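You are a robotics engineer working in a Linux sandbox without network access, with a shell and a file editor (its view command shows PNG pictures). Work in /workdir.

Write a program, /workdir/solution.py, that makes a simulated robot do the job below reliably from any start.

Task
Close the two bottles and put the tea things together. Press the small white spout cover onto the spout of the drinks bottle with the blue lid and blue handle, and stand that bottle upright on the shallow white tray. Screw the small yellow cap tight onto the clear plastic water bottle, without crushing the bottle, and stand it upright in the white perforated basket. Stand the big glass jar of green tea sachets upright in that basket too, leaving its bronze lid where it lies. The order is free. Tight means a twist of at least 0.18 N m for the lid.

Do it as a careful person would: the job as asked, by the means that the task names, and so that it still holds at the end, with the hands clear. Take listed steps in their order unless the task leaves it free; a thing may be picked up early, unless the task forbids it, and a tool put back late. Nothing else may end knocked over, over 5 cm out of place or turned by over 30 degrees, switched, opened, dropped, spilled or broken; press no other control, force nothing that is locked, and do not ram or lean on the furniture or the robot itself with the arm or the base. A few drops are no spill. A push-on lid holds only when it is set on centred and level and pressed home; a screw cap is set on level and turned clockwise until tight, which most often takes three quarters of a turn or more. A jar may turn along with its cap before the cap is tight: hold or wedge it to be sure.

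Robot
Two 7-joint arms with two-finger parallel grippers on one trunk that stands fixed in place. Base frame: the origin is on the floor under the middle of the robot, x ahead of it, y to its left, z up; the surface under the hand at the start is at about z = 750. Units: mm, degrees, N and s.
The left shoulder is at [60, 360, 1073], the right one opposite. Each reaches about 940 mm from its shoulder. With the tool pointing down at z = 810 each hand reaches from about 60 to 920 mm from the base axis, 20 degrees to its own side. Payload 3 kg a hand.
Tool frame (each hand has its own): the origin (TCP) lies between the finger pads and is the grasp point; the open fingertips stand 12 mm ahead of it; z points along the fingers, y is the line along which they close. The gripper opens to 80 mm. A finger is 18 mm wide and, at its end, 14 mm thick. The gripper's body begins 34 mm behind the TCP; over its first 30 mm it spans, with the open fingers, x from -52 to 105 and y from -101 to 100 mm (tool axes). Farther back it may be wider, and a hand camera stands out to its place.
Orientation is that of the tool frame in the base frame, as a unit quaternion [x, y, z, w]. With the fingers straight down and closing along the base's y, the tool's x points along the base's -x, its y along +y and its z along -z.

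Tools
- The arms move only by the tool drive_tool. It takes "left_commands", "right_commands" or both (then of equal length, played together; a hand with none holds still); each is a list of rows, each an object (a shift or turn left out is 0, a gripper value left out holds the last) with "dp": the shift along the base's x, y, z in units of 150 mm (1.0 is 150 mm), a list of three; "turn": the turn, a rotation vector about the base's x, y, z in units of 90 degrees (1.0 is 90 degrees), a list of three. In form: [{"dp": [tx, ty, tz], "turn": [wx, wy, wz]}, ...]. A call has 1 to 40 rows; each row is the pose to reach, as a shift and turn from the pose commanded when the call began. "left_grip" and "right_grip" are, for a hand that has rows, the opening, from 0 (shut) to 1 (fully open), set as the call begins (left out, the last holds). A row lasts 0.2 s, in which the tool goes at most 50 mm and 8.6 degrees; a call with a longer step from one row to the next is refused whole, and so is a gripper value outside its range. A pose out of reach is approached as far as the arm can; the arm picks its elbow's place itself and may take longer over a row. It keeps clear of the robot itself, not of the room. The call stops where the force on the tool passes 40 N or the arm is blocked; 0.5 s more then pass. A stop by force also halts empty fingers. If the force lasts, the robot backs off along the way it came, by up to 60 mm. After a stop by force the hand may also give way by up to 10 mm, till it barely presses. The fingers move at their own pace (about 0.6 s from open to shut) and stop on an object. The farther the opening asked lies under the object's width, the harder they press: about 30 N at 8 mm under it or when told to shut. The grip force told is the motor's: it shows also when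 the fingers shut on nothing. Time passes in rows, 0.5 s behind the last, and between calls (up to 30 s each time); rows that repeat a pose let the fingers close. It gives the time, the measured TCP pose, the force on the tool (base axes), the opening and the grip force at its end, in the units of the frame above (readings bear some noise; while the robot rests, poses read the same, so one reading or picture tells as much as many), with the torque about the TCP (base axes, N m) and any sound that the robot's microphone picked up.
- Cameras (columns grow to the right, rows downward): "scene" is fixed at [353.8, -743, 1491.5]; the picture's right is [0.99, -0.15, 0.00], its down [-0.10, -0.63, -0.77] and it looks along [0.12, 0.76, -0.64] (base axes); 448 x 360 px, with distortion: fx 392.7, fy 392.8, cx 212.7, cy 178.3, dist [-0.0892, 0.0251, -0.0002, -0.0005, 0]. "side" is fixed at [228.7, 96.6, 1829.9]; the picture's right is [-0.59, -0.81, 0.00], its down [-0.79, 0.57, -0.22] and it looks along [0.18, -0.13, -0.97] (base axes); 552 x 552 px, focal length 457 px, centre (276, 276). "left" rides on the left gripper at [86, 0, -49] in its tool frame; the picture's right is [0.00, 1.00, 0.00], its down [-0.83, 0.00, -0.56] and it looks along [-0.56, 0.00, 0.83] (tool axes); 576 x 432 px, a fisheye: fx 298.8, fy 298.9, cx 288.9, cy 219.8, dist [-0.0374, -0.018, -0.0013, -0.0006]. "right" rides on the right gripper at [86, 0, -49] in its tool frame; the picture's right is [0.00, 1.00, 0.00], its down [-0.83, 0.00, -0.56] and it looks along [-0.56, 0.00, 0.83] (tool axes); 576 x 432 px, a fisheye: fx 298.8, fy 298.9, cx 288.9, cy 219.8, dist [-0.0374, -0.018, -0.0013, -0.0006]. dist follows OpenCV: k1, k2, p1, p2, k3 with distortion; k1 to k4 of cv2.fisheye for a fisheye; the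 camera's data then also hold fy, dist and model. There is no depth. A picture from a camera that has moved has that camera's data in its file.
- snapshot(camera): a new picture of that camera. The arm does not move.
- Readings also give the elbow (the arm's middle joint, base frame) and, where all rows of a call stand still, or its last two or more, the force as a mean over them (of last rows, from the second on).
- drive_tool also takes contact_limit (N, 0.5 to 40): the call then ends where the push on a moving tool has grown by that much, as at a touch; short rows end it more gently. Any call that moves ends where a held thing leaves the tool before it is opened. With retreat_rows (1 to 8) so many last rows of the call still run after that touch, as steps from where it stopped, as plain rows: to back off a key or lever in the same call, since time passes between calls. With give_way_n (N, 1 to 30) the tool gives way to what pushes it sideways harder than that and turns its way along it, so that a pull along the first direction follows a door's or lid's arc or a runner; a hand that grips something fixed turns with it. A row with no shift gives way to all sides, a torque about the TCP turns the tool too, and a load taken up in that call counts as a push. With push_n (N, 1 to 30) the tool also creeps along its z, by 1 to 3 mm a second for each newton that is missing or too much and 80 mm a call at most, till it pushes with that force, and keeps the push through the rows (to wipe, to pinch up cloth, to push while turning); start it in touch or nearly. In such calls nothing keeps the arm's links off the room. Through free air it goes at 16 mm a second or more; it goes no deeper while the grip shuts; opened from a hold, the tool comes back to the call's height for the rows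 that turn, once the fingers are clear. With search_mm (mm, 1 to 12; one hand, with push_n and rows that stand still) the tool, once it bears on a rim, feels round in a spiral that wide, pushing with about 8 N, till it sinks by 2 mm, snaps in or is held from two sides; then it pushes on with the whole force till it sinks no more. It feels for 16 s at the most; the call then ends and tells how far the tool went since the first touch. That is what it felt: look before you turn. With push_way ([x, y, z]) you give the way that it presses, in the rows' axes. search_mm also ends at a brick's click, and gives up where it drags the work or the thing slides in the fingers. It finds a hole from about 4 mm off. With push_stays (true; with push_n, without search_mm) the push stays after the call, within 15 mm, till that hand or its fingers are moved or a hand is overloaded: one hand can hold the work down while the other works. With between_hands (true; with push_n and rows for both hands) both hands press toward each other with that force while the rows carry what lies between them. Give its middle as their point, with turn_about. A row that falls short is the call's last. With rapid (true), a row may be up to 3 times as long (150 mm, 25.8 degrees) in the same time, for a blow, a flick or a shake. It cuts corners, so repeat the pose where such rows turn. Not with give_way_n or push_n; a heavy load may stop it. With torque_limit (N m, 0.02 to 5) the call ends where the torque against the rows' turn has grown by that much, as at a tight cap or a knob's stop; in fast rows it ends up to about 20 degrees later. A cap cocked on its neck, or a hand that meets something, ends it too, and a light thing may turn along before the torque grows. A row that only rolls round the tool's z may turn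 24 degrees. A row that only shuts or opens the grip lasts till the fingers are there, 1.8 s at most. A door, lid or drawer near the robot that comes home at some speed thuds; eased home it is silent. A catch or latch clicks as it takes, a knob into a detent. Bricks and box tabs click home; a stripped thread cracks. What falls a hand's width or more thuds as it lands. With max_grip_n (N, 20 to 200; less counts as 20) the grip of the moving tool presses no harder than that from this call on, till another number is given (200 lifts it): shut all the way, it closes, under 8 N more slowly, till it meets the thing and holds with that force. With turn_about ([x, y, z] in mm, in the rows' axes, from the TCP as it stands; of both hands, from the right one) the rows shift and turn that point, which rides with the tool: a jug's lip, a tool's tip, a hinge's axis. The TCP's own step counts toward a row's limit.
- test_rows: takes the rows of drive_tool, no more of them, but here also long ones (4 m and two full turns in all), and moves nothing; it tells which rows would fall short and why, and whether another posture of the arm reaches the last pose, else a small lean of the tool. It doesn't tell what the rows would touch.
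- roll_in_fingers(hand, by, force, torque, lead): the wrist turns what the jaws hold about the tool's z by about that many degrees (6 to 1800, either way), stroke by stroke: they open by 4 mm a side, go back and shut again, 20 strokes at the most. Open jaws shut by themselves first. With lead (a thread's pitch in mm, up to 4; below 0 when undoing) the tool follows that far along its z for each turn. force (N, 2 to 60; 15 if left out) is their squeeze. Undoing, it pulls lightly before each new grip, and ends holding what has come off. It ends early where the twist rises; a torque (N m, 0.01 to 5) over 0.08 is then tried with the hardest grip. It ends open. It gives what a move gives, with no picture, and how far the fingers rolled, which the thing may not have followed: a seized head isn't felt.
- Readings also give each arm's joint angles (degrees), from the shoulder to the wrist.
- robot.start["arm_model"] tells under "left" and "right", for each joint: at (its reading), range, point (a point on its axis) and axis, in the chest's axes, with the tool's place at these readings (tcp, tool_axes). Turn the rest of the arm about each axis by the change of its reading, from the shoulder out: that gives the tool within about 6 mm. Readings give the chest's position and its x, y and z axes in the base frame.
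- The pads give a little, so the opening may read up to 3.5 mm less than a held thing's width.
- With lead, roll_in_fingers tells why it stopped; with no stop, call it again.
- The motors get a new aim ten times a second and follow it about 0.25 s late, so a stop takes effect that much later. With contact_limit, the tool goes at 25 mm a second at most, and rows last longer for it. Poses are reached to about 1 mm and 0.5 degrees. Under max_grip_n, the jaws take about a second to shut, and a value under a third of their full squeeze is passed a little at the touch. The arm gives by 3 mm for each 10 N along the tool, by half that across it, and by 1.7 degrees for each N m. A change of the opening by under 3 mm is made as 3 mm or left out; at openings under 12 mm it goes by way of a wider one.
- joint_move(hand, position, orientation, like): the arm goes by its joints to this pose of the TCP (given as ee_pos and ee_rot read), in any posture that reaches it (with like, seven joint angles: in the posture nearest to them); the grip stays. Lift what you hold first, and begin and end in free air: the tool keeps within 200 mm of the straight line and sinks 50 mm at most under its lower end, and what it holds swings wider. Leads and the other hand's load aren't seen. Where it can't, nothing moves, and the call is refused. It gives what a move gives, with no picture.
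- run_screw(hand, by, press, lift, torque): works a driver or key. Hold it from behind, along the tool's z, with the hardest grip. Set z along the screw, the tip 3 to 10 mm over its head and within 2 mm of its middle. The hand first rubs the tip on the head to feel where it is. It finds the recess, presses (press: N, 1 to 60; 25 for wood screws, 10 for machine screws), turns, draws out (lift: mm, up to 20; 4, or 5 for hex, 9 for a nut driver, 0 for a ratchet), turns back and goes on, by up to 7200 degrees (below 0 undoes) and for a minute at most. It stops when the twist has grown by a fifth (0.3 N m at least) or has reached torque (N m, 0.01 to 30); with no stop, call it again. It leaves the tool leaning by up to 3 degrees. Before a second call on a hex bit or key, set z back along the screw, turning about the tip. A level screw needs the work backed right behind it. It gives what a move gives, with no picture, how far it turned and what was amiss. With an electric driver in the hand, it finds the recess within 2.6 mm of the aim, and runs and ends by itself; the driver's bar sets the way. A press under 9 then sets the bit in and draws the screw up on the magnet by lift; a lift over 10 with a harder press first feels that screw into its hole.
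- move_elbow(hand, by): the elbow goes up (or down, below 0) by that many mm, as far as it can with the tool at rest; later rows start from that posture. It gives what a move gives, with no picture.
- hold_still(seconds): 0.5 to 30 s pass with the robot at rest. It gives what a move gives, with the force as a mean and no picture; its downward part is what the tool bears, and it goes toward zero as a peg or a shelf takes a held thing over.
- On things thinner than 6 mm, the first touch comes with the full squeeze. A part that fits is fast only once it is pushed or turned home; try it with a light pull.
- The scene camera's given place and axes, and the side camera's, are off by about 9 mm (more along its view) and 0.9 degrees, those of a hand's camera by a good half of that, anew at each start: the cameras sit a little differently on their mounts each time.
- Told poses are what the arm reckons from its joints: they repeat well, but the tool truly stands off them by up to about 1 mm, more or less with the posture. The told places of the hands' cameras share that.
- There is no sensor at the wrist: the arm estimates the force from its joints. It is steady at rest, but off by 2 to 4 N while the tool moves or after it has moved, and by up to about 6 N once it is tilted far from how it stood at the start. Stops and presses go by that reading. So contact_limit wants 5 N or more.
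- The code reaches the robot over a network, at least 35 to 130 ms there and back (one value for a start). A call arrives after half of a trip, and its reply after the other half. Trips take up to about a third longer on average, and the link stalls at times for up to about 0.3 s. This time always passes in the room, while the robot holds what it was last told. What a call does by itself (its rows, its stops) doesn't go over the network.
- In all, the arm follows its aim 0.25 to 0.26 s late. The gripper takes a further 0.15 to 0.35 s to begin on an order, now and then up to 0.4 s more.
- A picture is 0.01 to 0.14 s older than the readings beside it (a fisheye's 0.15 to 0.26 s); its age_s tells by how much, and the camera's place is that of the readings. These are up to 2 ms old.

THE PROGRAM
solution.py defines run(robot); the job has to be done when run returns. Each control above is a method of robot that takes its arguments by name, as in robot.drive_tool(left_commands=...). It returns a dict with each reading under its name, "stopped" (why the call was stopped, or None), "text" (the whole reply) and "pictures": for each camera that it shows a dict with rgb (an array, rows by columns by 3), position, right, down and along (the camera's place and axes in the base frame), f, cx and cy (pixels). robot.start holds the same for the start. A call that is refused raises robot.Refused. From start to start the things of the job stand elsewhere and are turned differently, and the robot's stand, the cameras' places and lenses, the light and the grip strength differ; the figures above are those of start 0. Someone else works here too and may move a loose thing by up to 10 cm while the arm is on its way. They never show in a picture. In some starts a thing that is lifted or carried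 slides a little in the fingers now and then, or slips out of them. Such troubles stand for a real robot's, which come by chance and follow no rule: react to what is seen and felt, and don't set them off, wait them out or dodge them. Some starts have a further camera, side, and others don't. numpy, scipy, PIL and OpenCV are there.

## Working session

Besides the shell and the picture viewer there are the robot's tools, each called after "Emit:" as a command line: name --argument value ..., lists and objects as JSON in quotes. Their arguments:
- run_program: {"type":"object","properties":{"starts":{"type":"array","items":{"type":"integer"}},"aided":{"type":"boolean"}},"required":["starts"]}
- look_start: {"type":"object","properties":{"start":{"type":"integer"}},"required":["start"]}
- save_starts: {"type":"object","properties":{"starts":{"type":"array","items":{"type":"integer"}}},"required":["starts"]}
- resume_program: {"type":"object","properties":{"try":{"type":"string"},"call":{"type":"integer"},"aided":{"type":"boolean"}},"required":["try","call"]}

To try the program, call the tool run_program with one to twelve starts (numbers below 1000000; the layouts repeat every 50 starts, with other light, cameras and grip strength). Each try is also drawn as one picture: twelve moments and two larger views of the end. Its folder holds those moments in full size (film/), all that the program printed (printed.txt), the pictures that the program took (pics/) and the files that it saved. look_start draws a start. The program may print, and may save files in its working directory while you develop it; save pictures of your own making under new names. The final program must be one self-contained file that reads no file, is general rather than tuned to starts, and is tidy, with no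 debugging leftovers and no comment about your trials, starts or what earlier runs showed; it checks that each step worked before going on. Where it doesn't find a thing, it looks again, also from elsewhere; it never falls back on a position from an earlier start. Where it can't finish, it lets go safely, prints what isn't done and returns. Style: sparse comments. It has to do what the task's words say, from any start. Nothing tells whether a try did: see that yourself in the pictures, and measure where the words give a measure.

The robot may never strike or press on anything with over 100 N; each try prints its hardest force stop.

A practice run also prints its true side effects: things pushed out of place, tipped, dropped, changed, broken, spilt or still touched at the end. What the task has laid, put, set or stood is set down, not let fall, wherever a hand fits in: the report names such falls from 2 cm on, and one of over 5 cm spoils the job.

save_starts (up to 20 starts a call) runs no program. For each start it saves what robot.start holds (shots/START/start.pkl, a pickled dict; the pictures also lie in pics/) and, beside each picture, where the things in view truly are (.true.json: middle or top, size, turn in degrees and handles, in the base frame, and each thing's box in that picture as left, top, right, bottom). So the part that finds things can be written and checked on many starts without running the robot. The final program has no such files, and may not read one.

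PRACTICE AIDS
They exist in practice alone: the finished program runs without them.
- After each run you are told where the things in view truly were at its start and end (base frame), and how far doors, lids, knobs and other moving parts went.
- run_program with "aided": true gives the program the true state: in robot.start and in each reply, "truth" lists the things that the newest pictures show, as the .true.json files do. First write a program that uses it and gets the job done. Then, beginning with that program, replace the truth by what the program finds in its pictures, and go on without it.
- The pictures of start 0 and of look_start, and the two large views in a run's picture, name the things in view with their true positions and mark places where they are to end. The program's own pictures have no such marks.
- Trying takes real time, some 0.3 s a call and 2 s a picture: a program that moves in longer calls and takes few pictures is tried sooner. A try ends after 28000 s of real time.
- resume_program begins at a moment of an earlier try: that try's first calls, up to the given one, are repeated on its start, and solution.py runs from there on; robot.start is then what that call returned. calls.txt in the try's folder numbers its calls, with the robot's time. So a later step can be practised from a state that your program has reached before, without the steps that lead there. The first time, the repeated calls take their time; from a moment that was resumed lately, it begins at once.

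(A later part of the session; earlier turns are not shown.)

View /workdir/view/ends037.png

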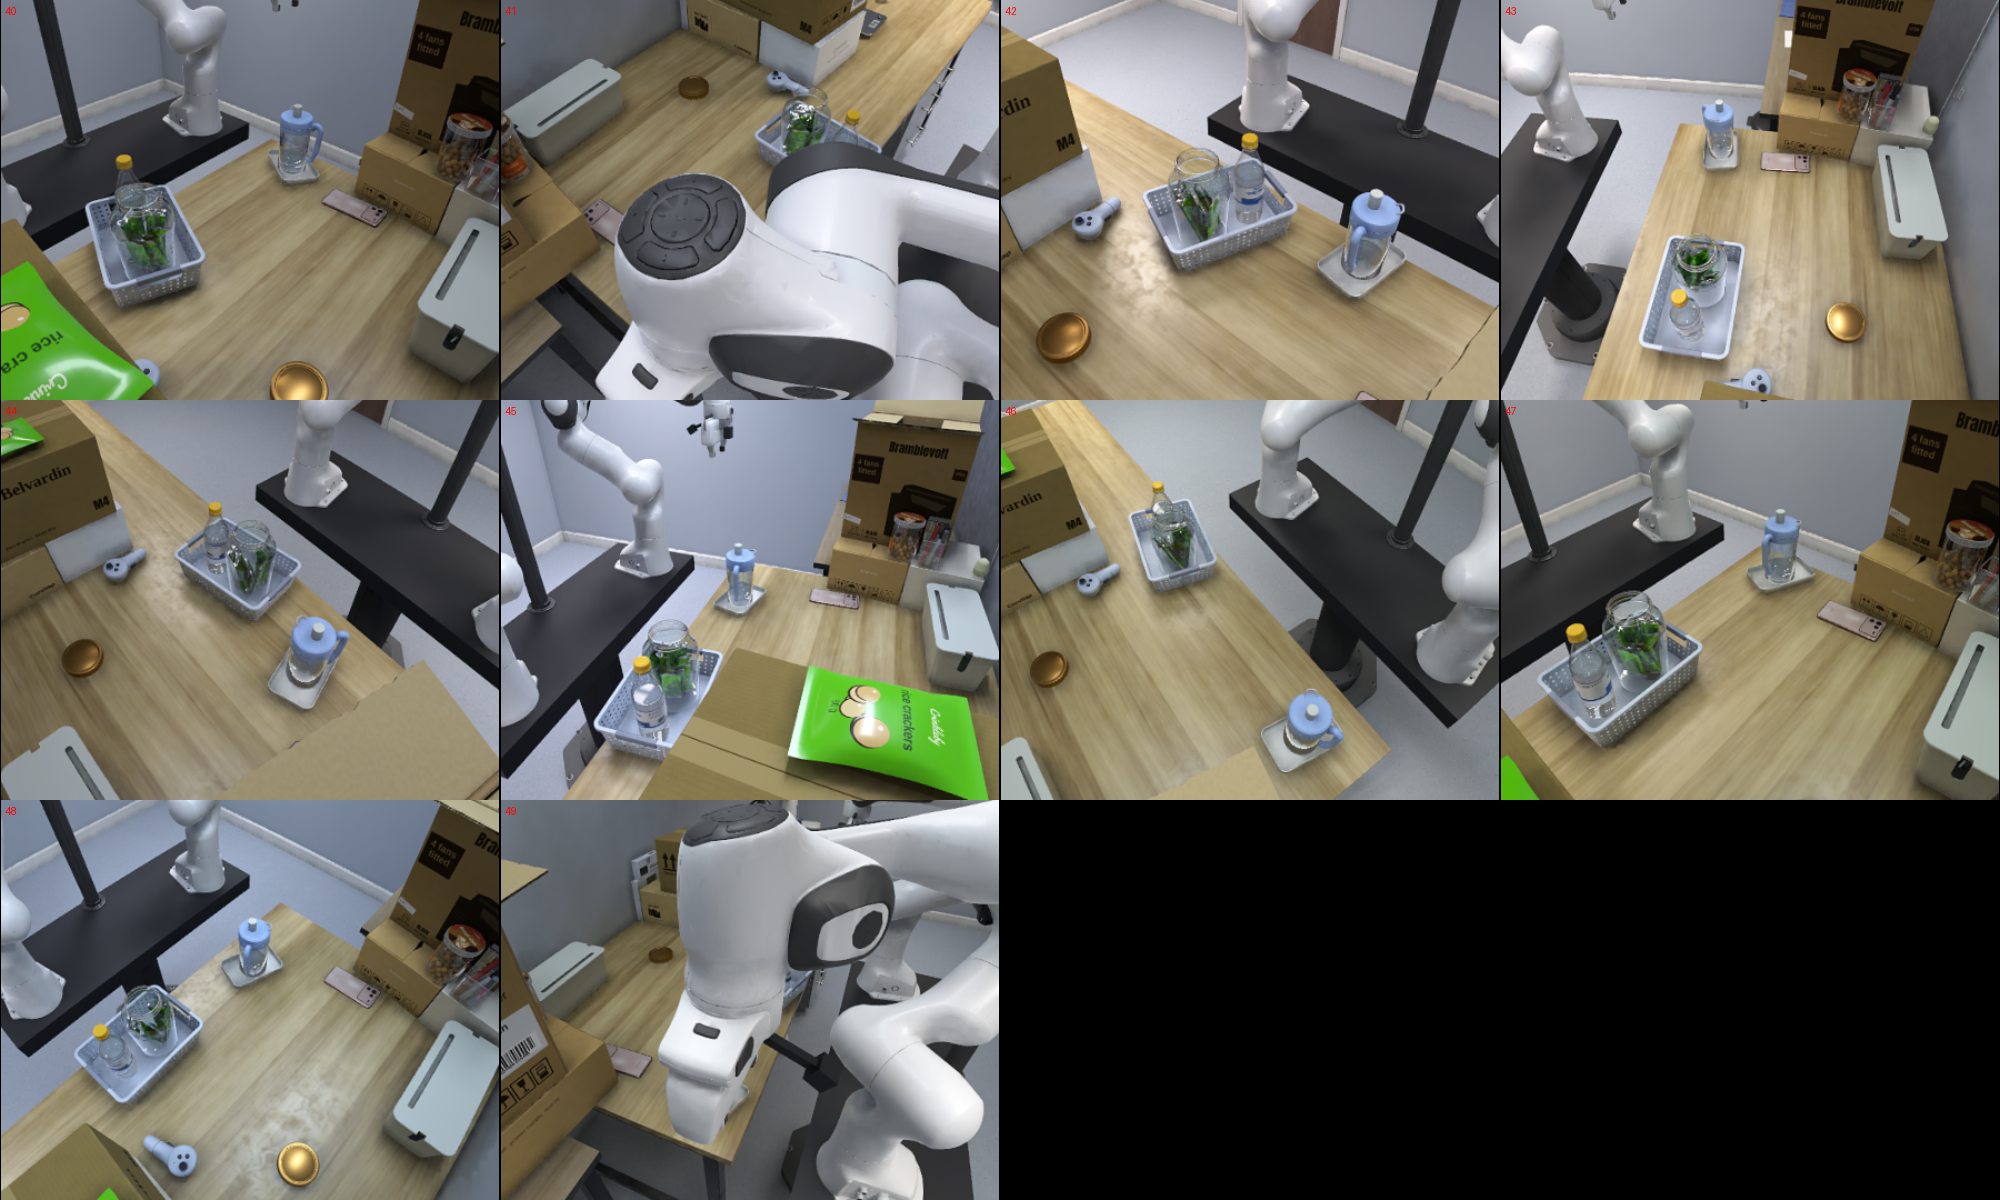

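View /workdir/runs/037_start45/film.png

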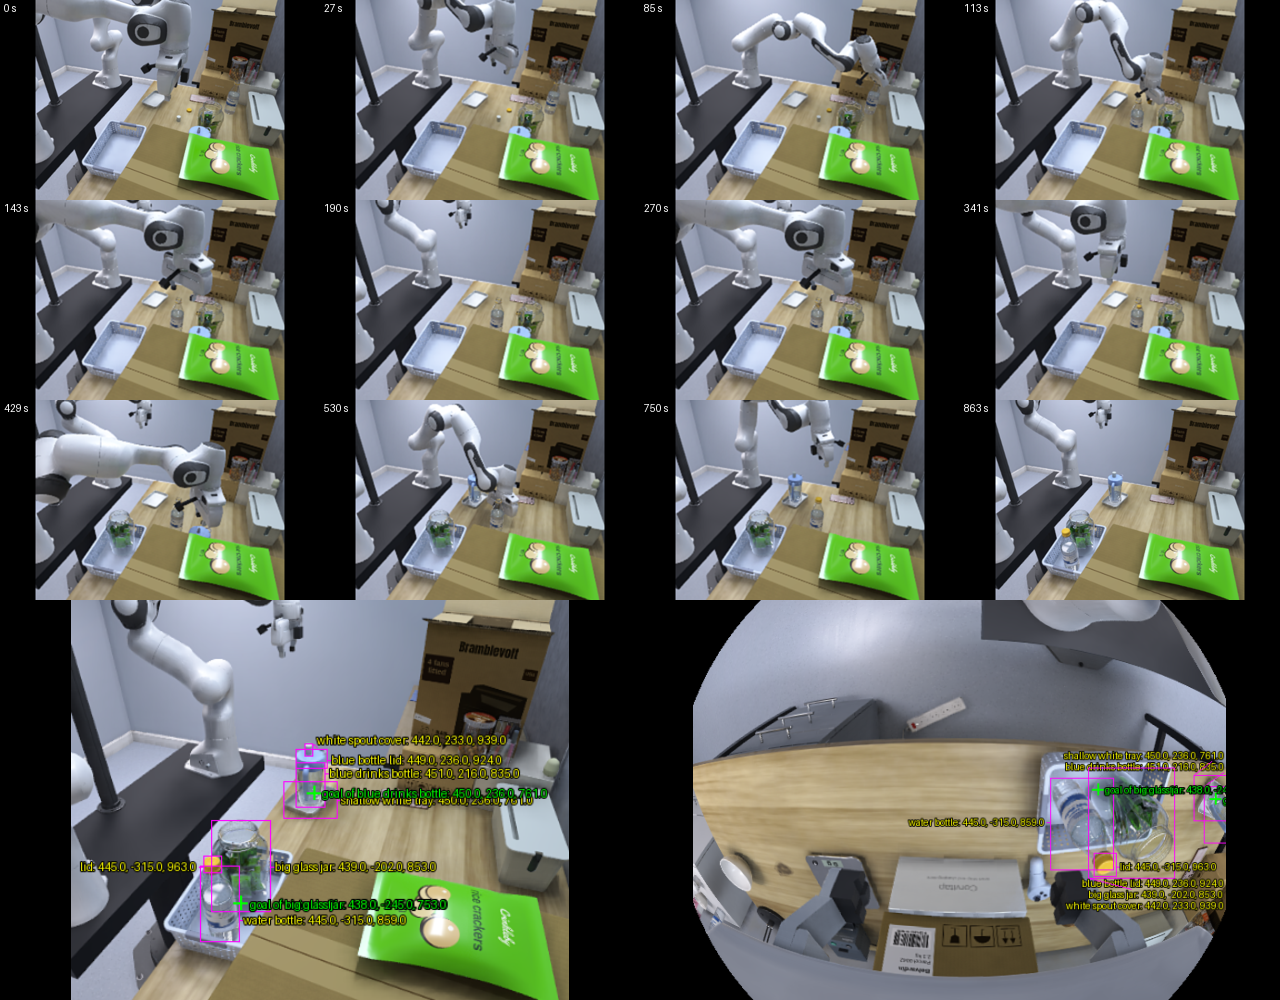

